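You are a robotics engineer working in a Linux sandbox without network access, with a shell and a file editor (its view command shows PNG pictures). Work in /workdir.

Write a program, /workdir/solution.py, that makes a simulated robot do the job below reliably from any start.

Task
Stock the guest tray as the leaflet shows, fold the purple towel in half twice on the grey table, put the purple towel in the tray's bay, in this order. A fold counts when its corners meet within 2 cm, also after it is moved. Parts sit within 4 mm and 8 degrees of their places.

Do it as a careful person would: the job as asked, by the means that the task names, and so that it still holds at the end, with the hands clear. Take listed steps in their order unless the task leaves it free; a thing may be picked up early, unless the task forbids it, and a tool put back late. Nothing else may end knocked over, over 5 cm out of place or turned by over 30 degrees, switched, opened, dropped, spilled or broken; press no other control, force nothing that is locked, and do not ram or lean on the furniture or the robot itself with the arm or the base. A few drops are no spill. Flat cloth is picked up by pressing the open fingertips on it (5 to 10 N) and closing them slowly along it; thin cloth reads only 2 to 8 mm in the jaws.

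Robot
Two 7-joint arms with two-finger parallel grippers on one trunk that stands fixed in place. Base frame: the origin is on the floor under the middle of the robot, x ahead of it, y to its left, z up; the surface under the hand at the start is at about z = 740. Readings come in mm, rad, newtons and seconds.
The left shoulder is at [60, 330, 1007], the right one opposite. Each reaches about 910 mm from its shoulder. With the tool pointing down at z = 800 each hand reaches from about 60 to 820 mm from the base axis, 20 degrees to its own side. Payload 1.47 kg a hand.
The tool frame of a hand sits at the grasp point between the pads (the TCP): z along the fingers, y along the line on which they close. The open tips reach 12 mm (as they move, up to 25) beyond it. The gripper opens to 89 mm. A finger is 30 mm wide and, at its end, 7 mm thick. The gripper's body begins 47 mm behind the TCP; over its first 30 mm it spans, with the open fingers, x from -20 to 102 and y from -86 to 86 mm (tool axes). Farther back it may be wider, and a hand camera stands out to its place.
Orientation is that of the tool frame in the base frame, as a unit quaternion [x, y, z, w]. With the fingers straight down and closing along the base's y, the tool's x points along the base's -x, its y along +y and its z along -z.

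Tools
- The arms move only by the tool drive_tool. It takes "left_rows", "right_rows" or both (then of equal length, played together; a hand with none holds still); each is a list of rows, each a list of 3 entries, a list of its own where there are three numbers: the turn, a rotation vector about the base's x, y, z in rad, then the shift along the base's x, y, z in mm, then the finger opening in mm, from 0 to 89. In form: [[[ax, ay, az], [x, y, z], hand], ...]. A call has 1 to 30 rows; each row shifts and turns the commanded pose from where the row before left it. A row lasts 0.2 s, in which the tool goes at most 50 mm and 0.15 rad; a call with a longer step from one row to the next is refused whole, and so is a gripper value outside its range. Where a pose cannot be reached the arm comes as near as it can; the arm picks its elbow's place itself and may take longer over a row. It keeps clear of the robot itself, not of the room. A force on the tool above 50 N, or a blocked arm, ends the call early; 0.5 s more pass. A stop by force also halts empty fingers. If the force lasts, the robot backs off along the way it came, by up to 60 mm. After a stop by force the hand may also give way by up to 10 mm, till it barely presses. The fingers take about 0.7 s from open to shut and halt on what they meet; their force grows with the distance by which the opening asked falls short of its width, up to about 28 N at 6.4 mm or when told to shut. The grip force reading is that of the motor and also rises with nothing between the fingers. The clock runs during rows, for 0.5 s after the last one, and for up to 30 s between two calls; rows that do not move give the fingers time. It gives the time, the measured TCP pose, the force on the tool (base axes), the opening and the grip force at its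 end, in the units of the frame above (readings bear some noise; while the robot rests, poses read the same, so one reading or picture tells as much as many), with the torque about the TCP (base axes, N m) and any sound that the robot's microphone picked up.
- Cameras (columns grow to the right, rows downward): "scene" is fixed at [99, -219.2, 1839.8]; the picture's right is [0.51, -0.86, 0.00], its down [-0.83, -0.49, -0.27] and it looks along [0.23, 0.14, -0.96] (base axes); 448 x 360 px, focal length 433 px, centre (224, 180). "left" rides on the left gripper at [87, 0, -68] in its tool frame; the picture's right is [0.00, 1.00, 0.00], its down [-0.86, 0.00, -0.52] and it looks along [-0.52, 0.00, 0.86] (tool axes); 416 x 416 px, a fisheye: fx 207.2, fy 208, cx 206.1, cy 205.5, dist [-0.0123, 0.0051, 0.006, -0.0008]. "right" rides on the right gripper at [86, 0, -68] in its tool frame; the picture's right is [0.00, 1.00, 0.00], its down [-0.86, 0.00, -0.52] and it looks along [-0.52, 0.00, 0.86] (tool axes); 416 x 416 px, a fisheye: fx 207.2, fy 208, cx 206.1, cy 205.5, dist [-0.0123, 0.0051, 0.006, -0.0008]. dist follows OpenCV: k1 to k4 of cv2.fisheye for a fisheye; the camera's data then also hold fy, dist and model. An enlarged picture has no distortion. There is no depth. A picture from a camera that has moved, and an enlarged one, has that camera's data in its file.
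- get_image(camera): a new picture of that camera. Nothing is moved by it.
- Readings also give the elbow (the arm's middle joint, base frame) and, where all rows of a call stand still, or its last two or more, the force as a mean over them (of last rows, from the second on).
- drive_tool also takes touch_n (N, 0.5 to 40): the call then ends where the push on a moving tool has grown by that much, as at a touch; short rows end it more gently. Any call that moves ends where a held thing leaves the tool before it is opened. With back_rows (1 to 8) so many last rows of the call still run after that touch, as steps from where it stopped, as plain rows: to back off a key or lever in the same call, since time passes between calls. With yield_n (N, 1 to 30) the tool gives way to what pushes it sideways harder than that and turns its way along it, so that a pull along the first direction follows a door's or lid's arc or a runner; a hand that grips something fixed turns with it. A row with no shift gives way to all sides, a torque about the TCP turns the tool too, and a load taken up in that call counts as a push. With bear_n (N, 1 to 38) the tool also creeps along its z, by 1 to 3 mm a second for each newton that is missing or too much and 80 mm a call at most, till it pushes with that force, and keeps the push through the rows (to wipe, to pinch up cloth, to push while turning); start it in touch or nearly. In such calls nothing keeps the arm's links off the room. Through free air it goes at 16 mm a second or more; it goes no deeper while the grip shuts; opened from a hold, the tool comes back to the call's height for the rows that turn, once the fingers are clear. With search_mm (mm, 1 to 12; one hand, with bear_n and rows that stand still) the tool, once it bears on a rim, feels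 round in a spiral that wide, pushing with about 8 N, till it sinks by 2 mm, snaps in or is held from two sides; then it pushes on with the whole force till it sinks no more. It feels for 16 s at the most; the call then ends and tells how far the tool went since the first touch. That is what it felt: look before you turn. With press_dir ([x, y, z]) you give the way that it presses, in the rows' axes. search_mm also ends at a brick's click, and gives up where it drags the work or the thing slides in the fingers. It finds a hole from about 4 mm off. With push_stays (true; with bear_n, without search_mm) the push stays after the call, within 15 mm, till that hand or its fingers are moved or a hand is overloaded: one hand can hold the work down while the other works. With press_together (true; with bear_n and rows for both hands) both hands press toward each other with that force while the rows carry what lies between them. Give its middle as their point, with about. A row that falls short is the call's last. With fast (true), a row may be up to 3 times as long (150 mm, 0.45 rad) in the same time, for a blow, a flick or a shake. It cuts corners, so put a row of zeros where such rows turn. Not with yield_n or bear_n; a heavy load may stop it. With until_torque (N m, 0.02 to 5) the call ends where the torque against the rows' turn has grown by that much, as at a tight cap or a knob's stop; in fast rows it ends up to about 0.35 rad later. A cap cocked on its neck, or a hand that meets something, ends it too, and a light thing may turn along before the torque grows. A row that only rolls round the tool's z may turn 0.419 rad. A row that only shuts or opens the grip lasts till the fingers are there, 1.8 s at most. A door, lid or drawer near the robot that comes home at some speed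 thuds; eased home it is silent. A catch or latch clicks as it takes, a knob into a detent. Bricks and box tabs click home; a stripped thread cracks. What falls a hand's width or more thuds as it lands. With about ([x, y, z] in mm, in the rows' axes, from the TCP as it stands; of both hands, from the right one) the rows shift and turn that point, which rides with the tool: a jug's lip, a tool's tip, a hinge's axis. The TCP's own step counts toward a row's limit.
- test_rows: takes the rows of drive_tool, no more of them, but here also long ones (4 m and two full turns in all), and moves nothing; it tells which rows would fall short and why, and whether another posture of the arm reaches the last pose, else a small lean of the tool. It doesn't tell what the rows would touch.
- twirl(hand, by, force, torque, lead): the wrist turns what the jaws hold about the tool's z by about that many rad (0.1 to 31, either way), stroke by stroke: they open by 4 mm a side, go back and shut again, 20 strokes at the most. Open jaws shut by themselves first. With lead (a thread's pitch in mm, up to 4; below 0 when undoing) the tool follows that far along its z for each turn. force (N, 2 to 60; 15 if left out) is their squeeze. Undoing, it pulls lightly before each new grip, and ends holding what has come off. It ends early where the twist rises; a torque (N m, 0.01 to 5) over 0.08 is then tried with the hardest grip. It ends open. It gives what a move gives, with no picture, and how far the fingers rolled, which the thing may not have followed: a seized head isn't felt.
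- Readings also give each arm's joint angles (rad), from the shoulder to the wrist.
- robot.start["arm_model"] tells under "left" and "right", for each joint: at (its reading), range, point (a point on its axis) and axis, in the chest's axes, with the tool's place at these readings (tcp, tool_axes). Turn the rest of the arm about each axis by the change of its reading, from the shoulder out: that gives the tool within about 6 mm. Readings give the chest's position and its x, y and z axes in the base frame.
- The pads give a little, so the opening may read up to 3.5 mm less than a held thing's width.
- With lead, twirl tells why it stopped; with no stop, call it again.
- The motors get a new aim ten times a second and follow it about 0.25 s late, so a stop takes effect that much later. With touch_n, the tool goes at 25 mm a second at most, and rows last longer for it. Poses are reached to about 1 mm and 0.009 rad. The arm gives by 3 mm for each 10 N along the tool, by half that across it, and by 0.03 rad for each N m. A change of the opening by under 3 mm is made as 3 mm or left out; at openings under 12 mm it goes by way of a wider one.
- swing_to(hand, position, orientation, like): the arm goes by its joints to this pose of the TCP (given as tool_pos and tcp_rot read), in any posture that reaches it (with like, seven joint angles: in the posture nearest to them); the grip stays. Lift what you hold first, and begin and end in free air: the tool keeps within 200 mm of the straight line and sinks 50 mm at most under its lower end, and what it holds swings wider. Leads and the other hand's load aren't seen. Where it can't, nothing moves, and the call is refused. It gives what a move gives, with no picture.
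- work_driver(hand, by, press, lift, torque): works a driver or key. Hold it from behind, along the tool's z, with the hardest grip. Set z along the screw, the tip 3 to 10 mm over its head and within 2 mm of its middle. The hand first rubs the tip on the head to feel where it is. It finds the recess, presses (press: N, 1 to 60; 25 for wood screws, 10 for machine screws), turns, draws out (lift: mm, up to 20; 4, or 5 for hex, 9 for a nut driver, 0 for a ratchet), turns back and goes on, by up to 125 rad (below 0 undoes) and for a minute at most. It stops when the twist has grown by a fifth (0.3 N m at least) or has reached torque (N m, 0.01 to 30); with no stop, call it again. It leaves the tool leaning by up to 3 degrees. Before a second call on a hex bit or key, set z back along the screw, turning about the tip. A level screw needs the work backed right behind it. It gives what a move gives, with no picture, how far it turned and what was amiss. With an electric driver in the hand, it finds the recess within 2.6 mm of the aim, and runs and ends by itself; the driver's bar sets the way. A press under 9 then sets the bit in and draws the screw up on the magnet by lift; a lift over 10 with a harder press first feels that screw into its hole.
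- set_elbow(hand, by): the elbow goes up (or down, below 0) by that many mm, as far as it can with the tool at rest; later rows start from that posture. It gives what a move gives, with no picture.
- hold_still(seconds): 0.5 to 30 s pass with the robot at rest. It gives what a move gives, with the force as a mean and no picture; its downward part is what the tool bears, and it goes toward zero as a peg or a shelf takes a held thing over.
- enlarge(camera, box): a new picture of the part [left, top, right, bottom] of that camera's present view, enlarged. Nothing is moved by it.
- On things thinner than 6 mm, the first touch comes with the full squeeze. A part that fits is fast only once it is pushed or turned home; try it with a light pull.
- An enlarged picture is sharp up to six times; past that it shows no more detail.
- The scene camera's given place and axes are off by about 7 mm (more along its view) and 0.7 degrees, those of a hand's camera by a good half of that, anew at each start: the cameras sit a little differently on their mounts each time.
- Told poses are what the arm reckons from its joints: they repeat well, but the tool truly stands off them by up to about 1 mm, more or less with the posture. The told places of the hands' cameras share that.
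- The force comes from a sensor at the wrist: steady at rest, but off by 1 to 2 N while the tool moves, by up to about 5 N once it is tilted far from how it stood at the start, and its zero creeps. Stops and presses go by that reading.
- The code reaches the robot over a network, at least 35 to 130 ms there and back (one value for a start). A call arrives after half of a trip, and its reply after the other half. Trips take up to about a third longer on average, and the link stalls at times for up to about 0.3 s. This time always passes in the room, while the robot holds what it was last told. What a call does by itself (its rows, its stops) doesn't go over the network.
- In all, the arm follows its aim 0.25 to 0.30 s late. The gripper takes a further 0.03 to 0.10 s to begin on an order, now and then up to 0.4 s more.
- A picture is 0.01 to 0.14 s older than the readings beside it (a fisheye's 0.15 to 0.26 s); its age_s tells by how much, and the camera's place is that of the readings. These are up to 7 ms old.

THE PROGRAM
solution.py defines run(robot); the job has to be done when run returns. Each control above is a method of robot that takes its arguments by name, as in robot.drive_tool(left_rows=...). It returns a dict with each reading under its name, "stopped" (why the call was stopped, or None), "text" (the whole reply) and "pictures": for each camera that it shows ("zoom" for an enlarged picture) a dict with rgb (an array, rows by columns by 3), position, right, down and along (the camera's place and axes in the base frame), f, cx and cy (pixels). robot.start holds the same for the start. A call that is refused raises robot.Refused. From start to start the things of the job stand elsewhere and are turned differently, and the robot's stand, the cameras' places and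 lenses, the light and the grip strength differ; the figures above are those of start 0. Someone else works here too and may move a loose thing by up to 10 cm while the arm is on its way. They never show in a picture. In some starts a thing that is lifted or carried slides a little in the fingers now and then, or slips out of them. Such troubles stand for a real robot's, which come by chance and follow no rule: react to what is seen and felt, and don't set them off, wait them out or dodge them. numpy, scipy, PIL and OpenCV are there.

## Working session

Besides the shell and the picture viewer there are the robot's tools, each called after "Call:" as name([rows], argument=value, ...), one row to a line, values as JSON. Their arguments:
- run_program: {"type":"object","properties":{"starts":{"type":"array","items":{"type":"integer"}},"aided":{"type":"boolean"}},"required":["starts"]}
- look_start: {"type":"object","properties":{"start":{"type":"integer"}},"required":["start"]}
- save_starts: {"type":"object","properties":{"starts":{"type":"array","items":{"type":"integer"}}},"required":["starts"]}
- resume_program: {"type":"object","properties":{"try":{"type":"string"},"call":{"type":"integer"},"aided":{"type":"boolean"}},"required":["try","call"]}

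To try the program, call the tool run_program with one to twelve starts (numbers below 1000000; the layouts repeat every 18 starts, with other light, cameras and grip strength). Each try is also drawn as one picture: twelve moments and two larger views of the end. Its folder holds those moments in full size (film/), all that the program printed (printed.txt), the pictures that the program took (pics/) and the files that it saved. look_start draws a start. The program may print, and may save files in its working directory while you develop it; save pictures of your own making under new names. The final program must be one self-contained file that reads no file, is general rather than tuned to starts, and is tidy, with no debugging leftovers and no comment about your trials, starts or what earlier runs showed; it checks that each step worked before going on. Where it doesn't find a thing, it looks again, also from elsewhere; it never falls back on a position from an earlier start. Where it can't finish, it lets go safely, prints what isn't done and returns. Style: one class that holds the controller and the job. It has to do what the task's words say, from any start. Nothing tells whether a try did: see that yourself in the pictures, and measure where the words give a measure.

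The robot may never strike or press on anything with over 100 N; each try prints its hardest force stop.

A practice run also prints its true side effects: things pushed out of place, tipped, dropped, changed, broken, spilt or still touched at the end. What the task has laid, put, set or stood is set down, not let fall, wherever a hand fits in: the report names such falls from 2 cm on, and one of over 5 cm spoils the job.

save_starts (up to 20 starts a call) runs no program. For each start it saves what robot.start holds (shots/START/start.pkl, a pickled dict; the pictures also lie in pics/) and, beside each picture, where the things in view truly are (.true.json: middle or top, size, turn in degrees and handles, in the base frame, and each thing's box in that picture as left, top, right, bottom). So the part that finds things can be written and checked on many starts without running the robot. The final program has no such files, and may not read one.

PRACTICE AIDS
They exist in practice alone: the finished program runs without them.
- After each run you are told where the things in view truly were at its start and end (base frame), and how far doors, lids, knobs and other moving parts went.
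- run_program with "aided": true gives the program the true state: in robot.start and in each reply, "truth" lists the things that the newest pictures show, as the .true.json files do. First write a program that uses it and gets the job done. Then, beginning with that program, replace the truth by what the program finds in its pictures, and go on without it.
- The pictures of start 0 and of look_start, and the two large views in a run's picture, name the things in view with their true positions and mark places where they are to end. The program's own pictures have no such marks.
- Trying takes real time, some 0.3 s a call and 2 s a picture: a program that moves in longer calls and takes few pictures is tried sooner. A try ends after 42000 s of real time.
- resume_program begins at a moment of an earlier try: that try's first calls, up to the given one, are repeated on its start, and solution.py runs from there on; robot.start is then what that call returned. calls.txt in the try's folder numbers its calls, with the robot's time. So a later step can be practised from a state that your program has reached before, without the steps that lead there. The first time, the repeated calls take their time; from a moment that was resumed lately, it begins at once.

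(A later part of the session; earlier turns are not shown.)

```bash
cd /workdir && cat src/a_geometry.py src/b_models.py src/c_vision.py
```

```text
"""Stock the guest tray, fold the purple towel twice and lay it in the tray's bay.

Lengths are in mm and angles in rad. A pose is a 4x4 matrix. Everything is found with the hand
cameras, by fitting the outlines of simple solid models to the edges in their pictures.
"""
from functools import lru_cache
from itertools import permutations, product
from types import SimpleNamespace

import cv2
import numpy as np
from scipy import fft, ndimage
from scipy.spatial.transform import Rotation

TABLE = 740.0
UP = np.array([0.0, 0.0, 1.0])
HANDS = ("left", "right")


# ---------------------------------------------------------------------------------------- geometry

def unit(vector):
    vector = np.asarray(vector, float)
    return vector / (np.linalg.norm(vector, axis=-1, keepdims=True) + 1e-12)


def wrap(angle):
    return (angle + np.pi) % (2 * np.pi) - np.pi


def heading(vector):
    return np.arctan2(vector[1], vector[0])


def turn(vector):
    return Rotation.from_rotvec(vector).as_matrix()


def turn_between(first, second):
    """The rotation vector, in base axes, that takes one pose's orientation to another's."""
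    return Rotation.from_matrix(second[:3, :3] @ first[:3, :3].T).as_rotvec()


def arc_between(first, second):
    """The shortest rotation vector that takes one direction to another."""
    axis = np.cross(first, second)
    return unit(axis) * np.arctan2(np.linalg.norm(axis), first @ second)


def frame(position=(0, 0, 0), rotation=np.eye(3)):
    pose = np.eye(4)
    pose[:3, :3], pose[:3, 3] = rotation, position
    return pose


def shifted(pose, shift):
    return frame(pose[:3, 3] + shift, pose[:3, :3])


def inverse(pose):
    return frame(-pose[:3, 3] @ pose[:3, :3], pose[:3, :3].T)


def outward(pose, points):
    """Points given in a pose's frame, as seen from outside it."""
    return np.asarray(points) @ pose[:3, :3].T + pose[:3, 3]


def inward(pose, points):
    return (np.asarray(points) - pose[:3, 3]) @ pose[:3, :3]


def block(x, y, z, radius=0):
    """An upright box with rounded corners, from its spans: middle, half sizes and radius."""
    spans = np.array([x, y, z], float)
    return np.r_[spans.mean(1), np.ptp(spans, axis=1) / 2, radius]


def box_corners(half):
    return np.array(list(product((-1, 1), repeat=3))) * half


def distance(blocks, points):
    """Signed distance from points to the nearest of some blocks."""
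    out = np.abs(points[..., None, :] - blocks[:, :3]) - blocks[:, 3:6]
    radius = blocks[:, 6]
    x, y, z = out[..., 0] + radius, out[..., 1] + radius, out[..., 2]
    side = np.hypot(np.maximum(x, 0), np.maximum(y, 0)) + np.minimum(np.maximum(x, y), 0) - radius
    return (np.hypot(np.maximum(side, 0), np.maximum(z, 0)) + np.minimum(np.maximum(side, z), 0)).min(-1)


def rim(length, width, z, radius=0, x=0, y=0):
    """The corners of a level rectangle with rounded corners."""
    angles = np.linspace(0, np.pi / 2, 7 if radius else 1)
    points = []
    for quarter, (sx, sy) in enumerate(((1, 1), (-1, 1), (-1, -1), (1, -1))):
        for angle in angles + quarter * np.pi / 2:
            points.append([x + sx * (length / 2 - radius) + radius * np.cos(angle),
                           y + sy * (width / 2 - radius) + radius * np.sin(angle), z])
    return np.array(points)


def circle(radius, z, x=0, y=0):
    return rim(2 * radius, 2 * radius, z, radius, x, y)


def along(corners, spacing):
    """Evenly spaced points on a closed polygon, and its direction at each."""
    steps = np.roll(corners, -1, 0) - corners
    lengths = np.linalg.norm(steps, axis=1)
    ends = np.cumsum(lengths)
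    places = np.arange(spacing / 2, ends[-1], spacing)
    side = np.searchsorted(ends, places)
    directions = unit(steps[side])
    return corners[side] + directions * (places - ends[side] + lengths[side])[:, None], directions


def surface_points(blocks, spacing):
    points = []
    for solid in blocks:
        for z in np.linspace(-solid[5], solid[5], int(2 * solid[5] / spacing) + 2):
            points.append(along(rim(*2 * solid[3:5], solid[2] + z, solid[6], *solid[:2]), spacing / 2)[0])
    return np.concatenate(points)


def fingertip(opening):
    """How far the fingertips reach beyond the TCP."""
    return float(np.interp(opening, [0, 15, 28, 44, 56, 70, 89], [24.6, 25.2, 25.1, 23.7, 22, 18.8, 12.5]))


def gripper_blocks(opening):
    """The gripper, its camera and the wrist, in the tool frame."""
    tip, gap = fingertip(opening), opening / 2
    blocks = [block((-20, 37), (-52, 52), (-150, -47), 15), block((30, 102), (-26, 26), (-112, -47)),
              block((-53, -30), (-25, 25), (-115, -75)), block((-52, 52), (-52, 52), (-290, -140), 50)]
    for side in (-1, 1):
        for wide, thick, near, far in ((15, 8, 0, 10), (15, 12, 10, 30), (16, 20, 30, 40), (19, 30, 40, 52),
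                                       (19, 41, 52, 85)):
            blocks.append(block((-wide, wide), (side * gap, side * (gap + thick)), (tip - far, tip - near)))
    return np.array(blocks)


# ------------------------------------------------------------------------------------------ models

def make_shape(blocks, hulls=(), lines=(), spacing=3.0, halo=1.5, **more):
    """Blocks give the bulk, hulls the silhouette and lines the edges that show from above."""
    blocks = np.array(blocks)
    return SimpleNamespace(blocks=blocks, hulls=[np.concatenate(hull) for hull in hulls], lines=list(lines),
                           half=(np.abs(blocks[:, :3]) + blocks[:, 3:6]).max(0), spacing=spacing, halo=halo, **more)


def make_thing(name, pose):
    return SimpleNamespace(name=name, shape=SHAPES[name], pose=pose, support=0.0, seen=0, rating=0.0)


BOTTLES = ("yellow", "pink", "green")
FLAT = ("dish", "rack", "soap")
ROUND = (*BOTTLES, "mug")
PARTS = (*FLAT, *ROUND)
GROUNDS = ("board", "towel", "tray")
SURE = 0.3
RINGS = ((87.5, 101.9), (123.1, 61.8), (51.9, 61.8))
SEATS = {"dish": (87.5, -85.7, 28), "rack": (87.5, -85.7, 26.5), "soap": (87.5, -85.7, 45), "mug": (87.5, -5.4, 48)}
BAY = (-54.5, 0, 7)
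SLATS = (-30, -10, 10, 30)
# Hue, its tolerance (both in degrees) and the least saturation, in Lab colours with the table as grey.
COLOURS = {"yellow": (89, 10, 0.45), "pink": (16, 22, 0.2), "green": (136, 20, 0.25), "mug": (-90, 22, 0.1),
           "soap": (69, 8, 0.39), "board": (70, 12, 0.18), "towel": (-48, 16, 0.22), "cream": (70, 60, 0.032)}
TRAY_BLOCKS = [block((-145, 145), (-125, 125), (0, 7)), block((30, 145), (-125, 125), (0, 24.5)),
               block((-145, -139), (-125, 125), (0, 24.5)), block((-145, 30), (119, 125), (0, 24.5)),
               block((-145, 30), (-125, -119), (0, 24.5))]
DECK_LINES = [circle(26.7, 24.6, 87.5, -5.4), rim(90.5, 60.3, 25, 0, 87.5, -85.7), rim(115, 173, 25, 0, 87.5, 38.3),
              *(circle(radius, 25.25, *ring) for ring in RINGS for radius in (20.7, 15.5))]
SHAPES = {
    "fingers": make_shape(
        [block((0, 1), (0, 1), (-99, -98))], spacing=1.5,
        hulls=[[rim(28.8, 6.5, 11.7, 0, -1.1, 49.05 * side), rim(28.8, 9, -12, 0, -1.1, 50.3 * side)] for side in (-1, 1)]),
    "tray": make_shape(TRAY_BLOCKS, [[rim(290, 250, 1), rim(290, 250, 24.5)]], DECK_LINES, halo=-1),
    "deck": make_shape(TRAY_BLOCKS, lines=DECK_LINES),
    "board": make_shape([block((-150, 150), (-85, 85), (0, 9))], lines=[rim(300, 170, 9)], spacing=6.0, halo=-1),
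    "leaflet": make_shape([block((0.5 * z - 3, 200), (-250, 250), (z, z + 30)) for z in range(0, 270, 30)]),
    "walls": make_shape([block((-900, 900), span, (0, 900)) for span in ((15, 500), (-1950, -1470))]),
    "towel": make_shape([block((-173, 173), (-123, 123), (0, 4))], halo=-9),
    "bundle": make_shape([block((-60, 60), (-60, 60), (-65, 65))]),
    "dish": make_shape(
        [block((-42.5, 42.5), (-28, 28), (-9, -6), 8)]
        + [block((-37, 37), (25.4 * side, 28 * side), (-9, 9)) for side in (-1, 1)]
        + [block((39.9 * side, 42.5 * side), (-23, 23), (-9, 9)) for side in (-1, 1)],
        hulls=[[rim(85, 56, 8.6, 8), rim(84, 55, -8, 8)]], lines=[rim(85, 56, 8.6, 8), rim(79.8, 50.8, 9, 6)]),
    "rack": make_shape(
        [block((x - 5, x + 5), (-22, 22), (0, 4.5)) for x in SLATS]
        + [block((-35, 35), (y - 3, y + 3), (-4.5, 0)) for y in (-15, 15)],
        lines=[rim(9.6, 43.8, 4.5, x=x) for x in SLATS]),
    "soap": make_shape(
        [block((-31, 31), (-20, 20), (-7, 7), 8), block((-25, 25), (-14, 14), (-13, 13), 3)],
        hulls=[[rim(45 + 17 * np.cos(a), 23 + 17 * np.cos(a), side * (5 + 8 * np.sin(a)), 0.1 + 8.5 * np.cos(a))
                for a in np.linspace(0, np.pi / 2, 5) for side in (-1, 1)]]),
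    "mug": make_shape(
        [block((-28.3, 28.3), (-28.3, 28.3), (20, 41), 28.3), block((-25, 25), (-25, 25), (-41, 20), 25)],
        hulls=[[circle(28.6, 41), circle(25, -41)]], lines=[circle(28.6, 41), circle(25.5, 41)]),
    **dict.fromkeys(BOTTLES, make_shape(
        [block((-14, 14), (-14, 14), (-41, 22), 14), block((-10, 10), (-10, 10), (22, 41), 10)],
        hulls=[[circle(13, -41), circle(14, -38), circle(14, 21), circle(10.4, 26)],
               [circle(10.3, 27), circle(10.3, 40.6)]],
        lines=[circle(10.3, 40.6)], spacing=2.0)),
}


# ------------------------------------------------------------------------------------------ vision

# How far the shift and the turn of a free thing, and of one that rests level, may be from a guess.
FREE_DOUBT = (9, 9, 5, 0.1, 0.1, 0.3)
LEVEL_DOUBT = (9, 9, 0.01, 1e-4, 1e-4, 0.3)


def eye_pose(view):
    return view.tool @ view.camera.correction @ view.mount


def project(view, points):
    """Pixel places of points; those behind the camera land far outside the picture."""
    x, y, z = np.moveaxis(inward(eye_pose(view), points), -1, 0)
    if view.fisheye is None:
        scale = 1 / np.maximum(z, 1e-3)
    else:
        off = np.hypot(x, y) + 1e-9
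        angle = np.minimum(np.arctan2(off, z), 1.6)
        square, (k1, k2, k3, k4) = angle * angle, view.fisheye
        scale = angle * (1 + square * (k1 + square * (k2 + square * (k3 + square * k4)))) / off
    return np.stack([x * scale, y * scale], -1) * view.focal + view.centre


def sample(image, pixels):
    places = np.clip(pixels - 0.5, -9, 999).astype(np.float32)
    return cv2.remap(image, places, None, cv2.INTER_LINEAR)


def make_view(picture, camera, tool, opening):
    """A picture with its camera, in Lab colours, and the part of it that shows the room."""
    axes = Rotation.from_matrix(np.array([picture[name] for name in ("right", "down", "along")]).T).as_matrix()
    view = SimpleNamespace(mount=inverse(tool) @ frame(picture["position"], axes), camera=camera, tool=tool,
                           focal=np.array([picture["f"], picture.get("fy", picture["f"])]),
                           centre=np.array([picture["cx"], picture["cy"]]),
                           fisheye=np.array(picture["dist"]) if picture.get("model") else None)
    rgb = cv2.GaussianBlur(np.asarray(picture["rgb"], np.float32), (0, 0), 0.7)
    rows, columns = np.indices(rgb.shape[:2])
    room = np.ones(rgb.shape[:2], np.uint8)
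    if view.fisheye is not None:
        room[np.hypot(columns - view.centre[0], rows - view.centre[1]) > 1.07 * view.focal[0]] = 0
        room[rows > view.centre[1] + 0.6 * view.focal[1]] = 0
    for solid in (block((-60, 38), (-52, 52), (-48, -46)), *gripper_blocks(opening)[4:]):
        corners = solid[:3] + box_corners(solid[3:6] + 1)
        pixels = np.clip(project(view, outward(tool, corners)), -9999, 9999)
        cv2.fillConvexPoly(room, cv2.convexHull(pixels.astype(np.int32)), 0)
    view.room = cv2.erode(room, np.ones((5, 5), np.uint8), borderValue=0).astype(np.float32)
    if camera.grey is None:
        camera.grey = table_grey(view, rgb)
    view.rgb = rgb * (0.55 / camera.grey)
    view.lab = cv2.cvtColor(np.clip(view.rgb * 0.75, 0, 1), cv2.COLOR_RGB2Lab)
    view.colours = {}
    return view


def table_grey(view, rgb):
    """The colour of the grey table in a wide picture: the commonest of its pale colours."""
    ground = ground_grid(eye_pose(view)[:2, 3], 260, 5, TABLE)
    pixels = project(view, ground)
    colours = sample(rgb, pixels)[sample(view.room, pixels) > 0.5]
    pale = colours[(np.ptp(colours, axis=1) < 0.27 * colours.max(1)) & (colours.max(1) > 60)]
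    pale = pale[pale.sum(1) >= np.percentile(pale.sum(1), 35)]
    return np.median(pale, 0).astype(np.float32)


def ground_grid(middle, reach, cell, z):
    """A level grid of points; x grows with the column and y with the row."""
    x, y = np.meshgrid(*(at + np.arange(-far, far + cell / 2, cell) for at, far in zip(middle, np.ones(2) * reach)))
    return np.stack([x, y, np.full_like(x, z, float)], -1)


def outline(shape, eye):
    """Points and directions of the edges that a shape shows to an eye in its own frame."""
    loops = [line for line in shape.lines if eye[2] > line[0, 2] + 5 or not shape.hulls]
    for hull in shape.hulls:
        rays = hull - eye
        ahead = unit(rays.mean(0))
        right = unit(np.cross(ahead, [0.31, 0.55, 0.13]))
        flat = rays @ np.c_[right, np.cross(ahead, right)] / np.maximum(rays @ ahead, 1)[:, None]
        loops.append(hull[cv2.convexHull(flat.astype(np.float32), returnPoints=False)[:, 0]])
    points, directions = zip(*(along(loop, shape.spacing) for loop in loops))
    return np.concatenate(points), np.concatenate(directions)


def in_sight(view, points, thing, others):
    """Which points on a thing are hidden neither by the gripper, nor by itself or others."""
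    seen = sample(view.room, project(view, points)[None])[0] > 0.5
    eye = eye_pose(view)[:3, 3]
    rays = points[:, None] + unit(eye - points)[:, None] * np.r_[2.5, 5, 8:130:7][:, None]
    for other in [thing] + [other for other in others if other is not thing]:
        local = inward(other.pose, rays[seen])
        near = (np.abs(local) < other.shape.half + 3).all(-1)
        hidden = np.zeros(near.shape, bool)
        hidden[near] = distance(other.shape.blocks, local[near]) < (-0.7 if other is thing else other.shape.halo)
        seen[seen] = ~hidden.any(1)
    return seen


def match_edges(view, thing, others, reach):
    """For each visible point of a thing's outline, the likeliest edge within reach in a picture.

    Gives the points, the growth of their image offset per mm, that offset and the edge's clearness.
    """
    points, directions = outline(thing.shape, inward(thing.pose, eye_pose(view)[:3, 3]))
    points, directions = outward(thing.pose, points), directions @ thing.pose[:3, :3].T
    seen = in_sight(view, points, thing, others)
    if seen.sum() < 8:
        return None
    points, directions = points[seen], directions[seen]
    pixels = project(view, points)
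    slopes = project(view, points[:, None] + np.eye(3)) - pixels[:, None]
    tangents = unit(np.einsum("ni,nij->nj", directions, slopes))
    normals = tangents[:, ::-1] * [-1, 1]
    growth = np.einsum("nij,nj->ni", slopes, normals)
    span = max(2.0, reach * np.median(np.linalg.norm(growth, axis=1)))
    steps = np.arange(-np.ceil(span) - 2, np.ceil(span) + 3)
    strips = [sample(view.lab, (pixels + side * tangents)[:, None] + normals[:, None] * steps[:, None])
              for side in (-1.5, 0, 1.5)]
    across = np.linalg.norm(np.gradient(sum(strips) / 3, axis=1), axis=2)
    lengthwise = np.linalg.norm(strips[2] - strips[0], axis=2) / 3
    before, middle, after = across[:, :-2], across[:, 1:-1], across[:, 2:]
    strength = np.maximum(middle - 1.5 * lengthwise[:, 1:-1], 0) ** 2
    clearness = strength / (strength + 0.8 ** 2) * ((middle >= before) & (middle > after))
    best = np.argmax(clearness * middle ** 0.3 * np.exp(-2 * (steps[1:-1] / span) ** 2), axis=1)
    before, middle, after, clearness = (v[np.arange(len(best)), best] for v in (before, middle, after, clearness))
    offset = steps[1:-1][best] + np.clip((after - before) / (2 * (2 * middle - before - after) + 1e-6), -1, 1)
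    return points, growth, offset, clearness


def fit(things, views, others=(), reaches=(5, 3, 2, 1.2, 1), doubt=FREE_DOUBT, axes=np.eye(3), camera=None):
    """Move things until their outlines lie on the edges in the views, and rate each by its support.

    doubt tells how far shift and turn, in the given axes, may depart from the first guess. With a
    camera, the place of that camera on its hand is found too.
    """
    size = 6 * len(things) + 6
    stiffness = np.diag(1 / np.r_[np.tile(doubt, len(things)), np.ones(6)] ** 2)
    frames = np.kron(np.eye(size // 3), axes)
    stiffness = frames @ stiffness @ frames.T
    if camera:
        stiffness[-6:, -6:] = camera.stiffness
    gone = np.zeros(size)
    for reach in reaches:
        equations, offsets, weights, spans = [], [], [], []
        for index, thing in enumerate(things):
            support = count = 0
            for view in views:
                matches = match_edges(view, thing, others, reach)
                if matches is None:
                    continue
                points, growth, offset, clearness = matches
                scale = np.linalg.norm(growth, axis=1)
                noise = np.hypot(0.4, 0.2 * scale)
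                rows = np.zeros((len(points), size))
                rows[:, 6 * index:6 * index + 6] = np.c_[growth, np.cross(points - thing.pose[:3, 3], growth)]
                if view.camera is camera:
                    local = growth @ view.tool[:3, :3]
                    rows[:, -6:] = -np.c_[local, np.cross(inward(view.tool, points), local)]
                equations.append(rows / noise[:, None])
                offsets.append(offset / noise)
                weights.append(clearness / 6)
                spans.append(np.maximum(1, reach * scale / noise / 3))
                support += np.sum(clearness * np.exp(-(offset / noise / 2.5) ** 2))
                count += len(points)
            thing.support, thing.seen = support / (count + 15), count
        if not equations:
            return None
        equations, offsets, weights, spans = map(np.concatenate, (equations, offsets, weights, spans))
        step = np.zeros(size)
        for tighten in (2, 1, 1, 1):
            weighted = equations.T * (weights / (1 + ((equations @ step - offsets) / spans / tighten) ** 2))
            firmness = weighted @ equations + stiffness
            step = np.linalg.solve(firmness, weighted @ offsets - stiffness @ gone)
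        gone += step
        for thing, move in zip(things, step.reshape(-1, 6)):
            thing.pose = frame(thing.pose[:3, 3] + move[:3], turn(move[3:]) @ thing.pose[:3, :3])
        if camera:
            camera.correction = frame(step[-6:-3], turn(step[-3:])) @ camera.correction
    return firmness[-6:, -6:]


def calibrate_on_fingers(views):
    """Find a camera's place from its open fingers, which alone stay dark in all its wide pictures."""
    view = SimpleNamespace(**vars(views[0]))
    camera = view.camera
    lightness = np.minimum(np.max([each.lab[..., 0] for each in views], 0), 30)
    view.lab, view.room = np.dstack([lightness] * 3), np.ones_like(view.room)
    fingers = make_thing("fingers", view.tool)
    camera.stiffness = np.diag(1 / np.array([6, 4, 6, 0.002, 0.002, 0.003]) ** 2)
    firmness = fit([fingers], [view], reaches=(14, 10, 7, 5, 3, 2, 1), doubt=[1e-4] * 3 + [1e-6] * 3, camera=camera)
    if fingers.support > 0.35:
        camera.stiffness = 4 * firmness
    else:
        camera.correction = np.eye(4)
```

```bash
cd /workdir && cat src/d_find.py; cat mk.py build.sh lg.sh; cat dev/debug.py
```

```text
def colour_map(view, name):
    """How much each pixel has the colour of a thing, from 0 to 1."""
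    if name not in view.colours:
        hue, tolerance, saturation = COLOURS[name]
        light, a, b = np.moveaxis(view.lab, -1, 0)
        off = np.abs(wrap(np.arctan2(b, a) - np.radians(hue))) / np.radians(tolerance)
        vivid = np.hypot(a, b) / (light + 16) / saturation
        share = np.clip(2.5 - 2 * off, 0, 1) * np.clip(5 * vivid - 4.5, 0, 1) * (light > 4)
        view.colours[name] = share.astype(np.float32)
    return view.colours[name]


def mosaic(views, name, ground):
    """How much the points of a grid have the colour of a thing, as a mean over views."""
    total, count = 0, 0.2
    for view in views:
        pixels = project(view, ground)
        room = sample(view.room, pixels)
        total, count = total + room * sample(colour_map(view, name), pixels), count + room
    return total / count


def peaks(scores, count, apart):
    """Layer, row and column of the best few separate maxima in a stack of score maps."""
    best, found = scores.max(0), []
    for _ in range(count):
        row, column = np.unravel_index(best.argmax(), best.shape)
        found.append((scores[:, row, column].argmax(), row, column))
        best[max(row - apart, 0):row + apart + 1, max(column - apart, 0):column + apart + 1] = -9
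    return found


def spectra(stencils, shape):
    """Fourier transforms that slide centred stencils over a map of some shape."""
    half = stencils.shape[1] // 2
    padded = np.zeros((len(stencils), *(fft.next_fast_len(side + half + 1) for side in shape)), np.complex64)
    padded[:, :2 * half + 1, :2 * half + 1] = stencils
    return fft.fft2(np.roll(padded, (-half, -half), (1, 2))).conj()


def slide(transforms, field):
    spectrum = fft.fft2(field.astype(np.complex64), transforms.shape[1:])
    return np.array([fft.ifft2(spectrum * each)[:len(field), :field.shape[1]].real for each in transforms])


def outline_scores(points, directions, views, ground, yaws):
    """How well a level outline, at each yaw and place of a grid, meets edges that run its way."""
    cell = ground[0, 1, 0] - ground[0, 0, 0]
    size = int(np.linalg.norm(points[:, :2], axis=1).max() / cell) + 2
    stencils = np.zeros((len(yaws), 2 * size + 1, 2 * size + 1), np.complex64)
    for stencil, spin in zip(stencils, np.exp(1j * yaws)):
        places = (points[:, 0] + 1j * points[:, 1]) * spin / cell + size * (1 + 1j)
        normals = 1j * (directions[:, 0] + 1j * directions[:, 1]) * spin
        np.add.at(stencil, (np.rint(places.imag).astype(int), np.rint(places.real).astype(int)), normals ** 2)
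    transforms = spectra(stencils / len(points), ground.shape[:2])
    scores, cover = np.zeros((len(yaws), *ground.shape[:2]), np.float32), 0.7
    for view in views:
        pixels = project(view, ground)
        weight = sample(view.room, pixels) * np.clip(2.2 * unit(eye_pose(view)[:3, 3] - ground)[..., 2] - 0.9, 0, 1)
        down, across = np.gradient(sample(view.lab, pixels), axis=(0, 1))
        field = ((across + 1j * down) ** 2).sum(2)
        field = ndimage.gaussian_filter(field / (np.abs(field) + 1.2 ** 2) * weight, 0.7)
        for score, match in zip(scores, slide(transforms, field)):
            score += 0.25 * match + 0.75 * cv2.dilate(match, np.ones((5, 5), np.uint8))
        cover = cover + ndimage.uniform_filter(weight, size)
    return scores / cover.astype(np.float32)


def beside(thing, points, margin):
    """Which points lie off the ground that a level thing covers."""
    return (np.abs(inward(thing.pose, points)) > thing.shape.half + margin)[..., :2].any(-1)


def outline_guesses(name, views, zone, skip):
    """Level poses within a zone, and not on the things to skip, at which a flat thing's outline shows."""
    shape = SHAPES[name]
    points, directions = outline(shape, np.array([0, 0, 5000.0]))
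    top = 5 if name == "soap" else points[:, 2].max()
    middle = (points.max(0) + points.min(0)) * [0.5, 0.5, 0] + UP * top
    large = name in ("tray", "board")
    yaws = np.radians(np.arange(0, 360 if name == "tray" else 180, 3 if large else 6))
    ground = ground_grid(*zone, 3 if large else 2, TABLE + top + (0 if large else shape.half[2] + 7))
    scores = outline_scores(points - middle, directions, views, ground, yaws)
    if name in COLOURS:
        scores *= 0.2 + ndimage.uniform_filter(mosaic(views, name, ground), int(shape.half[1] / 2))
    for thing in skip:
        scores *= beside(thing, ground, 10)
    return [frame(ground[row, column], turn(UP * yaws[layer])) @ frame(-middle)
            for layer, row, column in peaks(scores, 3, 10)]


def colour_guesses(name, views, zone):
    """Standing and lying poses within a zone that would fill a round thing with its colour."""
    radius = SHAPES[name].half[0]
    standing = np.mean([mosaic(views, name, ground_grid(*zone, 2, TABLE + z)) for z in (25, 45, 65, 85)], 0)
    ground = ground_grid(*zone, 2, TABLE + 4 + radius)
    flat = mosaic(views, name, ground)
    guesses = [frame([*ground[row, column, :2], TABLE + 48])
               for _, row, column in peaks(cv2.GaussianBlur(standing, (0, 0), radius / 4)[None], 2, 12)
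               if standing[row, column] > 0.25]
    yaws = np.radians(np.arange(0, 180, 7.5))
    stencils = np.array([(np.abs(ground_grid((0, 0), 50, 2, 0) @ turn(UP * yaw)) < [41, radius, 1]).all(2)
                         for yaw in yaws])
    scores = slide(spectra(stencils / stencils.sum((1, 2), keepdims=True), flat.shape), flat)
    for layer, row, column in peaks(scores, 2, 25):
        if scores[layer, row, column] > 0.3:
            guesses += [frame(ground[row, column], turn(UP * yaws[layer]) @ turn([0, way * np.pi / 2, 0]))
                        for way in (-1, 1)]
    return guesses


def colour_share(thing, views, others):
    """The share of a thing's visible outside that has its colour."""
    hits = count = 0
    for view in views:
        points, _ = outline(thing.shape, inward(thing.pose, eye_pose(view)[:3, 3]))
        points = outward(thing.pose, points)
        points = points[in_sight(view, points, thing, others)]
        if len(points):
            inside = project(view, 0.75 * points + 0.25 * thing.pose[:3, 3])
            hits, count = hits + sample(colour_map(view, thing.name), inside[None]).sum(), count + len(points)
    return hits / (count + 5)


def rating(thing, views, others):
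    """How well a fitted thing agrees with the views; above SURE it is taken to be there."""
    if thing.name not in COLOURS:
        return thing.support
    return thing.support * min(1, colour_share(thing, views, others) / 0.6)


def refit(name, pose, views, others, reaches=(7, 5, 3, 2, 1.2), **options):
    """A thing fitted to the views from a first guess, with its rating."""
    thing, others = make_thing(name, pose), [other for other in others if other.name != name]
    options.setdefault("doubt", FREE_DOUBT if name in PARTS else LEVEL_DOUBT)
    fit([thing], views, others, reaches, **options)
    thing.rating = rating(thing, views, others)
    return thing


def refit_expected(name, pose, views, others, departures, **options):
    """Like refit, for a part that is expected close to a pose but may have made one of some departures."""
    expected = refit(name, pose, views, others, (3, 2, 1.2, 1), **options)
    departed = max((refit(name, departure @ pose, views, others, **options) for departure in departures),
                   key=lambda thing: thing.rating)
    return departed if departed.rating > 1.12 * expected.rating else expected


def ground_height(points, things):
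    """The height of the table, or of the board, towel or tray on it, under each of some points."""
    heights = np.full(len(points), TABLE)
    for ground in (thing for thing in things if thing.name in GROUNDS):
        for solid in ground.shape.blocks:
            over = (np.abs(inward(ground.pose, points) - solid[:3]) < solid[3:6])[:, :2].all(1)
            heights[over] = np.maximum(heights[over], TABLE + solid[2] + solid[5])
    return heights


def levelled(name, pose, others):
    """The nearest pose in which a part rests level on the ground under its middle."""
    axis, half = pose[:3, 2], SHAPES[name].half
    standing = abs(axis[2]) > 0.7
    rotation = turn(arc_between(axis, UP * np.sign(axis[2]) if standing else unit(axis * [1, 1, 0]))) @ pose[:3, :3]
    height = ground_height(pose[None, :3, 3], others)[0] + (half[2] if standing else half[0] - 3 * (name == "mug"))
    return frame([*pose[:2, 3], height], rotation)


def refit_resting(name, pose, views, others):
    """Like refit, but a part is tried both level and leaning, as it does over the board's edge."""
    tries = [refit(name, pose, views, others)]
    level = levelled(name, tries[0].pose, others)
    if name in FLAT:
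        tries += [refit(name, level @ frame(rotation=turn(lean)), views, others)
                  for lean in ([0.22, 0, 0], [-0.22, 0, 0], [0, 0.22, 0], [0, -0.22, 0])]
    best = max(tries, key=lambda thing: thing.rating)
    resting = refit(name, level, views, others, doubt=LEVEL_DOUBT)
    if resting.rating > 0.88 * best.rating:
        return resting
    points = outward(best.pose, surface_points(best.shape.blocks, 8))
    sunk = (ground_height(points, [other for other in others if other.name != "tray"]) - points[:, 2]).max()
    best.pose = shifted(best.pose, UP * np.clip(sunk - 1, 0, 4))
    return best


def find(name, views, zone, others, skip=()):
    """A thing as found within a zone (middle and reach), or None."""
    guesses = colour_guesses(name, views, zone) if name in ROUND else outline_guesses(name, views, zone, skip)
    best = max((refit(name, guess, views, others) for guess in guesses), key=lambda thing: thing.rating, default=None)
    if best and name in PARTS:
        best = refit_resting(name, best.pose, views, others)
    return best if best and best.rating > SURE else None


def find_seats(tray, views):
    """Where the leaflet puts each part, in the tray's frame; a bottle goes into the ring of its colour."""
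    def agreement(rings):
        return sum(mosaic(views, name, outward(tray.pose, circle(18, 25, *ring))[None]).mean()
                   for name, ring in zip(BOTTLES, rings))
    rings = max(permutations(RINGS), key=agreement)
    places = {**SEATS, **{name: (*ring, 48) for name, ring in zip(BOTTLES, rings)}}
    return {name: frame(place) for name, place in places.items()}


def find_leaflet(views, tray):
    """The leaflet, from where its cream and brown paper begins behind the other things."""
    ground, yaws = ground_grid((660, -100), (140, 520), 4, TABLE + 2), np.radians(np.arange(-20, 21, 2.0))
    paper = np.maximum(mosaic(views, "cream", ground), mosaic(views, "board", ground)) * beside(tray, ground, 30)
    x, y, _ = np.moveaxis(np.array([ground_grid((0, 0), 272, 4, 0) @ turn(UP * yaw) for yaw in yaws]), -1, 0)
    stencils = 2.0 * ((x > 2) & (x < 40) & (np.abs(y) < 210)) - ((np.abs(x) < 40) & (np.abs(y) < 250))
    layer, row, column = peaks(slide(spectra(stencils, paper.shape), paper), 1, 1)[0]
    return make_thing("leaflet", frame([*ground[row, column, :2], TABLE], turn(UP * yaws[layer])))


def find_walls(views):
    """The walls beside the table, from where its grey gives way to cream on the left."""
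    ground, surplus = ground_grid((500, 580), (160, 180), 4, TABLE), 0
    for view in views:
        pixels = project(view, ground)
        surplus = surplus + (sample(view.room, pixels) * (sample(colour_map(view, "cream"), pixels) - 0.6)).sum(1)
    return make_thing("walls", frame([500, ground[np.cumsum(surplus).argmin(), 0, 1], TABLE]))


def find_brink(views):
    """The x of the table's near edge, where the dark floor gives way to it."""
    ground = ground_grid((260, -100), (120, 400), 2, TABLE)
    total, count = 0, 0.1
    for view in views:
        pixels = project(view, ground)
        room = sample(view.room, pixels)
        total, count = total + room * sample(view.lab[..., 0], pixels), count + room
    light = np.median(total / count, 0)
    rise = np.diff(light[:-10]).argmax()
    return ground[0, rise + (light[rise:] > 0.9 * light[rise + 8]).argmax(), 0]


def find_towel(views, height, yaw=None):
    """The towel with its size and corners (near left, near right, far right, far left), or None."""
    ground = ground_grid((450, -100), (300, 600), 2, TABLE + height)
    purple = cv2.morphologyEx((mosaic(views, "towel", ground) > 0.5).astype(np.uint8), cv2.MORPH_OPEN, np.ones((3, 3)))
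    joined = cv2.morphologyEx(purple, cv2.MORPH_CLOSE, np.ones((23, 23)))
    borders, _ = cv2.findContours(joined, cv2.RETR_EXTERNAL, cv2.CHAIN_APPROX_NONE)
    border = max(borders, key=cv2.contourArea, default=None)
    if border is None or cv2.contourArea(border) < 800:
        return None
    points = ground[border[:, 0, 1], border[:, 0, 0]]
    yaw = wrap(4 * np.radians(cv2.minAreaRect(border)[2])) / 4 if yaw is None else yaw
    axes = frame(rotation=turn(UP * yaw))
    local, corners = inward(axes, points), []
    for diagonal in np.array([[-1, 1, 0], [-1, -1, 0], [1, -1, 0], [1, 1, 0]]):
        corner = local[(local @ diagonal).argmax()].copy()
        inside = (corner - local) * diagonal
        for axis in (0, 1):
            edge = (inside[:, axis] < 12) & (np.abs(inside[:, 1 - axis] - 32) < 20)
            corner[axis] = local[edge, axis].mean() if edge.any() else corner[axis]
        corners.append(corner - 1.5 * diagonal)
    corners = outward(axes, corners)
    ahead = corners[2] + corners[3] - corners[0] - corners[1]
    towel = make_thing("towel", frame([*corners.mean(0)[:2], TABLE], turn(UP * heading(ahead))))
    towel.corners, towel.border = corners, points
    towel.size = np.ptp(inward(towel.pose, points), axis=0)[:2] - 4
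    towel.rating = 4 * cv2.contourArea(border) / np.prod(towel.size + 4)
    return towel


def towel_misfit(towel, views, height):
    """How long a stretch shows ground just inside the towel's known border, or purple just outside it."""
    diagonals = np.sign(inward(towel.pose, towel.corners))[:, :2] @ towel.pose[:3, :2].T
    inner, outer = (along(towel.corners * [1, 1, 0] + margin * diagonals, 4)[0] + UP * TABLE for margin in (-12, 12))
    stretch = 0
    for view in views:
        bare, purple = view.room * (colour_map(view, "towel") < 0.3), view.room * (colour_map(view, "towel") > 0.7)
        stretch += 4 * sample(bare, project(view, inner + UP * height / 3)[None]).sum()
        stretch += 4 * sample(purple, project(view, outer + [[UP * 0], [UP * height]])).min(0).sum()
    return stretch
import pickle,subprocess
def mk(cfgs={},default={}):
    D={}
    for n,c in cfgs.items():
        p=pickle.load(open('/workdir/shots/%d/start.pkl'%n,'rb'))['pictures']['scene']['position']; k=round(float(p[0]+p[1]),1); assert k not in D; D[k]=c
    open('/workdir/dev/cfg.py','w').write('CFGS=%r\nCFG.update(%r)\n'%(D,default))
    subprocess.run(['/workdir/build.sh','dev/debug.py','dev/cfg.py']); print(list(cfgs))
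#!/bin/bash
# build.sh [extra files]: joins the sources (and dev extras) into solution.py
cd /workdir; cat src/[a-f]_*.py "$@" > solution.py; python3 -m py_compile solution.py && wc -l solution.py
#!/bin/bash
# lg.sh run start from to : compact log
tail -n +14 runs/$1_start$2/out.txt | grep -vE "servo|grip 89|changed by as muc" | cut -c1-${5:-130} | sed -e 's/  */ /g' -e 's/ cpu[0-9]*//' -e 's/\[ /[/g' | sed -n "$3,$4p"


# ---- dev only
import pickle, time, traceback, builtins
def log(*a):
    with open('out.txt','a') as f: builtins.print(*a,file=f)
np.set_printoptions(precision=1,suppress=True,linewidth=200)
NAMES={'dish':'white soap dish','rack':'bamboo soap rack','soap':'orange guest soap','mug':'blue tooth mug','green':'green guest bottle','pink':'pink guest bottle','yellow':'yellow guest bottle','tray':'bamboo guest tray','board':'toiletries board','towel':'purple towel','leaflet':'guest tray leaflet'}
def fk(m,q):
    P=np.array(m['point'],float); A=np.array(m['axis'],float)
    for i in range(7):
        r=turn(A[i]*(q[i]-m['at'][i])); P[i+1:]=(P[i+1:]-P[i])@r.T+P[i]; A[i+1:]=A[i+1:]@r.T
    return P,A
class Spy:
    elbow=wrist=0
    def __init__(s,robot): s.r=robot; s.start=robot.start; s.Refused=robot.Refused; s.calls=0; s.truth={}; s.pics=0
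    def __getattr__(s,k):
        def call(**a):
            s.calls+=1; r=getattr(s.r,k)(**a); s.last=r
            if k in('get_image','enlarge'):
                T=r.get('truth') or []; T=T['things'] if isinstance(T,dict) else T
                s.truth={t['name']:t for t in T} if k=='get_image' and a['camera']=='scene' else {**s.truth,**{t['name']:t for t in T}}
            if 'left_joint angles' in r:
                P,A=fk(s.start['arm_model']['left'],r['left_joint angles']); e=max((P[3]+150*A[3])[1],0); w=(P[5]+120*A[5])[1]
                s.elbow=max(s.elbow,e); s.wrist=max(s.wrist,w)
            if r.get('stopped'): log('      stop:',r['stopped'][:70])
            if k=='test_rows' and 'every row' not in r['text']: log('      test:',r['text'][:150])
            if 'sound' in r and r['sound']: log('      sound:',r['sound'])
            return r
        return call
class Debug(GuestTrayJob):
    depth=0
    def look(s,hand,*a,**k):
        v=super().look(hand,*a,**k); r=s.robot
        pickle.dump(dict(n=r.pics,hand=hand,picture=next(iter(r.last['pictures'].values())),tool=v.tool,width=s.width(hand),correction=v.camera.correction.copy(),grey=v.camera.grey,
                         things={n:t.pose for n,t in s.things.items()},truth=dict(r.truth),clock=s.reading['clock']),open('views.pkl','ab'))
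        r.pics+=1; return v
    def note(s,t):
        super().note(t); s.tell(t)
    def tell(s,t):
        T=s.robot.truth.get(NAMES.get(t.name)); e=''
        if T and t.name=='towel': e='size %s '%t.size+('err %s'%(t.corners-T['own_corners'])[:,:2].round().astype(int).tolist() if t.size[0]>260 else 'c0 err %s '%(t.corners[0]-T['own_corners'][0])[:2]+s.stack())
        elif T and t.name=='leaflet': e='err %s'%(t.pose[:2,3]-T['centre'][:2]+[96.5,0])
        elif T: e='err %s tilt %.0f/%s yaw %.1f'%((t.pose[:3,3]-T['centre'])[:3 if t.name in PARTS else 2],np.degrees(np.arccos(min(1,t.pose[2,2]))),T['tilt'],(np.degrees(heading(t.pose[:3,0]))-T['yaw']+90)%180-90 if t.name not in ROUND else 0)
        log('    pic%d %s %s yaw %.0f r%.2f'%(s.robot.pics-1,t.name,t.pose[:3,3],np.degrees(heading(t.pose[:3,0])),t.rating),e)
        pickle.dump(dict(n=s.robot.pics-1,name=t.name,pose=t.pose),open('notes.pkl','ab'))
    def stack(s):
        T=s.robot.truth.get('purple towel')
        if not T: return ''
        c=np.array(T['own_corners']); m=np.array(T['centre']); g=m-c.mean(0); sp=np.linalg.norm((c[:,None]-c[None])[...,:2],axis=2).max()
        an=heading(g)+np.arctan2(61,86) if sp<100 else heading(c[0]-c[1])-np.pi/2; L=(c-c[0])@turn(UP*an)
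        if sp>100: return 'HALF left %s right %s top %d'%((L[3]-L[0]).round(),(L[2]-L[1]).round(),T['top_z']-740)
        out=' '.join('%3d,%3d,%2d'%(*L[i,:2],c[i,2]-740) for i in(0,3,2,1))+' top %d SPREAD %.0f at %s %.0fdeg'%(T['top_z']-740,sp,c[0,:2],np.degrees(an))
        tr=s.things['tray'].pose
        if abs(inward(tr,m)[:2]).max()<140: out+=' BAY mid %s c0 %s turn %.0f'%(inward(tr,m).round(),inward(tr,c[0]).round(),np.degrees(wrap(an-heading(tr[:3,0])-np.pi/2)))
        return out
    def check_hold(s,hands,n):
        log('    hold',[(s.width(h),s.reading[h+'_grip_force'],round(s.pose(h)[2,3])) for h in hands]); super().check_hold(hands,n)
    def stock_tray(s):
        if not CFG.get('towel'): super().stock_tray()
    def lower(s,goal,entry,direct):
        if direct and CFG.get('offset') and s.load.name in('dish',*ROUND) and s.load.name not in CFG: CFG[s.load.name]=1; goal=shifted(goal,goal[:3,1]*CFG['offset'])
        return super().lower(goal,entry,direct)
    def feel(s,h):
        p=s.pose(h); super().feel(h); log('    FEEL',(s.pose(h)-p)[:3,3],s.reading['stopped'],s.reading['text'][:300].replace('\n',' '))
    def lay(s,h,path):
        if not CFG.get('watch'): return super().lay(h,path)
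        bay=len(path)>3; tr=s.things['tray'].pose if bay else s.things['towel'].pose@frame(rotation=turn(UP*np.pi/2))
        for p in [None]*(not bay)+path:
            if p is not None: s.drive({h:[p]},step=20)
            s.look(h); T=s.robot.truth['purple towel']; t=inward(tr,backed(s.pose(h),-25)[:3,3]); c=inward(tr,T['own_corners'])[[0,3,2,1]]
            log('    lay' if bay else '    lift','w%.0f tips %4d%4d%4d |'%(s.width(h),*t),' |'.join('%4d%4d%4d'%tuple(x.round()) for x in c),'| mid',inward(tr,T['centre']).round())
    def inspect(s):
        if CFG.get('towel'): s.seated=set(PARTS); return s.look_around('right',s.things['tray'].pose[:3,3])
        v=super().inspect()
        for n in('soap',*ROUND):
            t=refit_expected(n,s.seat(n),v,s.others(n),[np.eye(4)]); log('    inspect',n,'r%.2f'%t.rating,misfit(n,t.pose,s.seat(n))*[1,1,57.3])
        return v
    def prepare(s):
        super().prepare()
        for n in('tray','board'): s.tell(s.things[n])
        for h in HANDS: log('   cam',h,s.cameras[h].correction[:3,3],1e3*Rotation.from_matrix(s.cameras[h].correction[:3,:3]).as_rotvec())
    def plan(s,*a):
        p=super().plan(*a)
        if p: log('   plan',p.name,p.hand,'direct' if p.direct else p.goal[:3,3],'cost %.1f w%.0f/%.0f'%(p.cost,p.width,p.opening),'lean/swivel',np.array([[np.linalg.norm(posture(p.hand,q)[0]),posture(p.hand,q)[1]] for q in(p.take,p.put)]).ravel())
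        return p
    def set_grip(s,h,o):
        super().set_grip(h,o); log('    grip %.0f -> %.1f %.0fN'%(o,s.width(h),s.reading[h+'_grip_force']),s.pose(h)[:3,3],'F',s.reading[h+'_ft_force'])
    def measure_load(s,*a):
        old=s.load.hold; super().measure_load(*a)
        log('    hold change',(s.load.hold-old)[:3,3],np.degrees(turn_between(old,s.load.hold)))
    def drive(s,paths,*a,**k):
        r=super().drive(paths,*a,**k)
        if 'touch_n' in k or k.get('step')==10:
            for h,p in paths.items(): log('    ','touch' if 'touch_n' in k else 'servo',r,(s.pose(h)-p[-1])[:3,3],1e3*turn_between(p[-1],s.pose(h)),'F',s.reading[h+'_ft_force'])
        return r
    def check(s,h,n):
        super().check(h,n); log('    misfit',misfit(n,s.things[n].pose,s.seat(n))*[1,1,57.3],n in s.seated)
def traced(name):
    f=getattr(Debug,name)
    def g(s,*a,**k):
        log('%s%s %s [t%.0f c%d cpu%.0f]'%(' '*s.depth,name,' '.join(str(x) for x in a if isinstance(x,(str,bool,int))),s.reading['clock'],s.robot.calls,time.process_time())); s.depth+=1
        try: return f(s,*a,**k)
        except Exception as e:
            if not hasattr(e,'told'): e.told=1; log('  !! TROUBLE',repr(e)[:200])
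            raise
        finally: s.depth-=1
    setattr(Debug,name,g)
for name in 'prepare stock pick put search let_go swing feel fold_towel stow_towel arrange_towel inspect fold_near fold_left carry_towel pinch release look_at_towel'.split():
    if hasattr(Debug,name): traced(name)
CFG={}
_tm=towel_misfit
def towel_misfit(*a):
    r=_tm(*a); log('    stretch %.0f'%r); return r
def run(robot):
    CFG.update(CFGS.get(round(float(robot.start['pictures']['scene']['position'][0]+robot.start['pictures']['scene']['position'][1]),1),{})); CARRY.update(CFG.get('carry',{})); log('CFG',CFG)
    job=Debug(Spy(robot))
    try: job.work()
    except Exception: log(traceback.format_exc()); builtins.print('CRASH')
    log('END t%.0f calls %d pics %d cpu %.0f'%(job.reading['clock'],job.robot.calls,job.robot.pics,time.process_time()),'left bulges %.0f %.0f'%(job.robot.elbow,job.robot.wrist))
```

```bash
cd /workdir && ls runs | tail -14 && ./lg.sh 027 1 1 150 150
```

```text
026_start71
026_start89
027_start0
027_start1
027_start10
027_start11
027_start2
027_start3
027_start4
027_start5
027_start6
027_start7
027_start8
027_start9
 pic12 green [318.2 113.8 790. ] yaw -7 r0.69 err [-0.8 -0.2 0. ] tilt 0/0 yaw 0.0
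 pic12 mug [399.2 135.3 791. ] yaw 4 r0.61 err [-1.8 0.3 1. ] tilt 1/0 yaw 0.0
 pic12 tray [473. -526.1 740. ] yaw 17 r0.70 err [-0. -0.1] tilt 0/0 yaw -0.0
 pic12 board [393.7 213.6 740. ] yaw 87 r0.76 err [-1.3 -0.4] tilt 0/0 yaw 0.1
 cam left [1.8 -2.3 -1.2] [-0.5 0.9 1.8]
 cam right [1.2 -5. -4.8] [4.2 0.8 -1.9]
stock dish [t32 c23]
 plan dish left [405. -45. 753.] cost 4.0 w56/72 lean/swivel [0. 0.8 0. 0.8]
 pick [t65 c25]
 pic13 dish [352.6 349.2 758. ] yaw 50 r0.74 err [-1.4 0.2 0. ] tilt 0/0 yaw 0.4
 touch False [-0.2 0.6 0.3] [7.1 -1.1 1. ] F [0.1, -0.1, 0.2]
 grip 46 -> 55.9 20N [352.6 349.7 779.5] F [0.3, 0.0, 0.8]
 put False [t75 c31]
 pic14 dish [404.4 -44.6 767.7] yaw -0 r0.74 err [-0.6 0.4 0.7] tilt 1/0 yaw -0.1
 hold change [-0.8 -1. 5. ] [-0.3 -0.4 -0.2]
 touch True [0.6 -0.6 7.1] [3.2 -4.6 -1. ] F [0.8, 0.5, 1.5]
 grip 64 -> 64.5 0N [406. -46.4 779.1] F [0.2, 0.1, 0.1]
 pic15 dish [406.1 -46. 754.5] yaw 0 r0.83 err [-0.9 1. 0.5] tilt 0/0 yaw 0.4
 misfit [564.5 13.5 16.6] False
 plan dish right direct cost 0.2 w56/72 lean/swivel [0. -0.7 0. 0.7]
 pick [t96 c43]
 pic16 dish [407.1 -45.9 754.1] yaw 0 r0.79 err [0.1 1.1 0.1] tilt 0/0 yaw 0.2
 touch False [0.3 -0.7 -0.3] [-1.6 0.2 1.9] F [0.4, -0.1, -0.1]
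 grip 46 -> 55.9 20N [407.4 -46.3 775. ] F [0.0, -0.1, 0.0]
 put True [t109 c49]
 pic17 dish [580.2 -582. 787.6] yaw 17 r0.75 err [0.2 1. -0.4] tilt 0/0 yaw 0.1
 pic18 tray [473.6 -524.7 740. ] yaw 17 r0.78 err [0.6 1.3] tilt 0/0 yaw 0.1
 hold change [-0.8 -0.7 -0.5] [-0.1 -0.2 -0.2]
 touch True [0.7 -0.3 5.8] [-0.3 -0.7 0.5] F [-0.4, 0.0, -0.5]
 feel right [t119 c56]
 FEEL [-7.5 8.9 -5.6] None clock: 134.1 left_tool_pos: [300.5, 384.9, 1039.6] left_tcp_rot: [0.865, 0.502, 0.001, 0.001] left_ft_force: [0.2, 0.3,
 grip 64 -> 64.5 0N [576.5 -572.9 786.7] F [-0.1, 0.0, 0.0]
 pic19 dish [580.6 -578.6 769.4] yaw 16 r0.46 err [5.6 -4.6 1.4] tilt 4/0 yaw -2.3
 misfit [3. 1.4 4.5] True
stock rack [t139 c61]
 plan rack right direct cost 4.7 w44/60 lean/swivel [0.2 0.5 0.2 0.7]
 pick [t139 c62]
 pic20 rack [443.6 246.8 753.5] yaw 87 r0.65 err [-0.4 0.8 0.5] tilt 0/0 yaw -0.2
 touch False [-0.2 1. -1. ] [-4.5 -2.5 -2.3] F [0.0, -0.1, 0.3]
 grip 34 -> 43.9 20N [443.7 252.7 777.7] F [-0.1, -0.1, 0.3]
 put True [t156 c68]
 pic21 rack [582.6 -580.5 799.7] yaw 18 r0.57 err [0.6 1.5 -0.3] tilt 0/0 yaw -0.5
 search tray right [t162 c72]
 pic25 tray [468.1 -516.7 740. ] yaw 17 r0.69 err [0.1 1.3] tilt 0/0 yaw -0.1
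 stop: stopped in row 14 (right hand): the held thing left the tool; the comm
 !! TROUBLE RuntimeError('stopped in row 14 (right hand): the held thing left the tool; the commanded pose is now the measured one')
 let_go right [t179 c79]
 search rack right [t180 c80]
 !! TROUBLE RuntimeError('the rack is not to be seen')
let_go left [t221 c106]
let_go right [t236 c108]
END t242 calls 110 pics 41 54 left bulges 446 466
```

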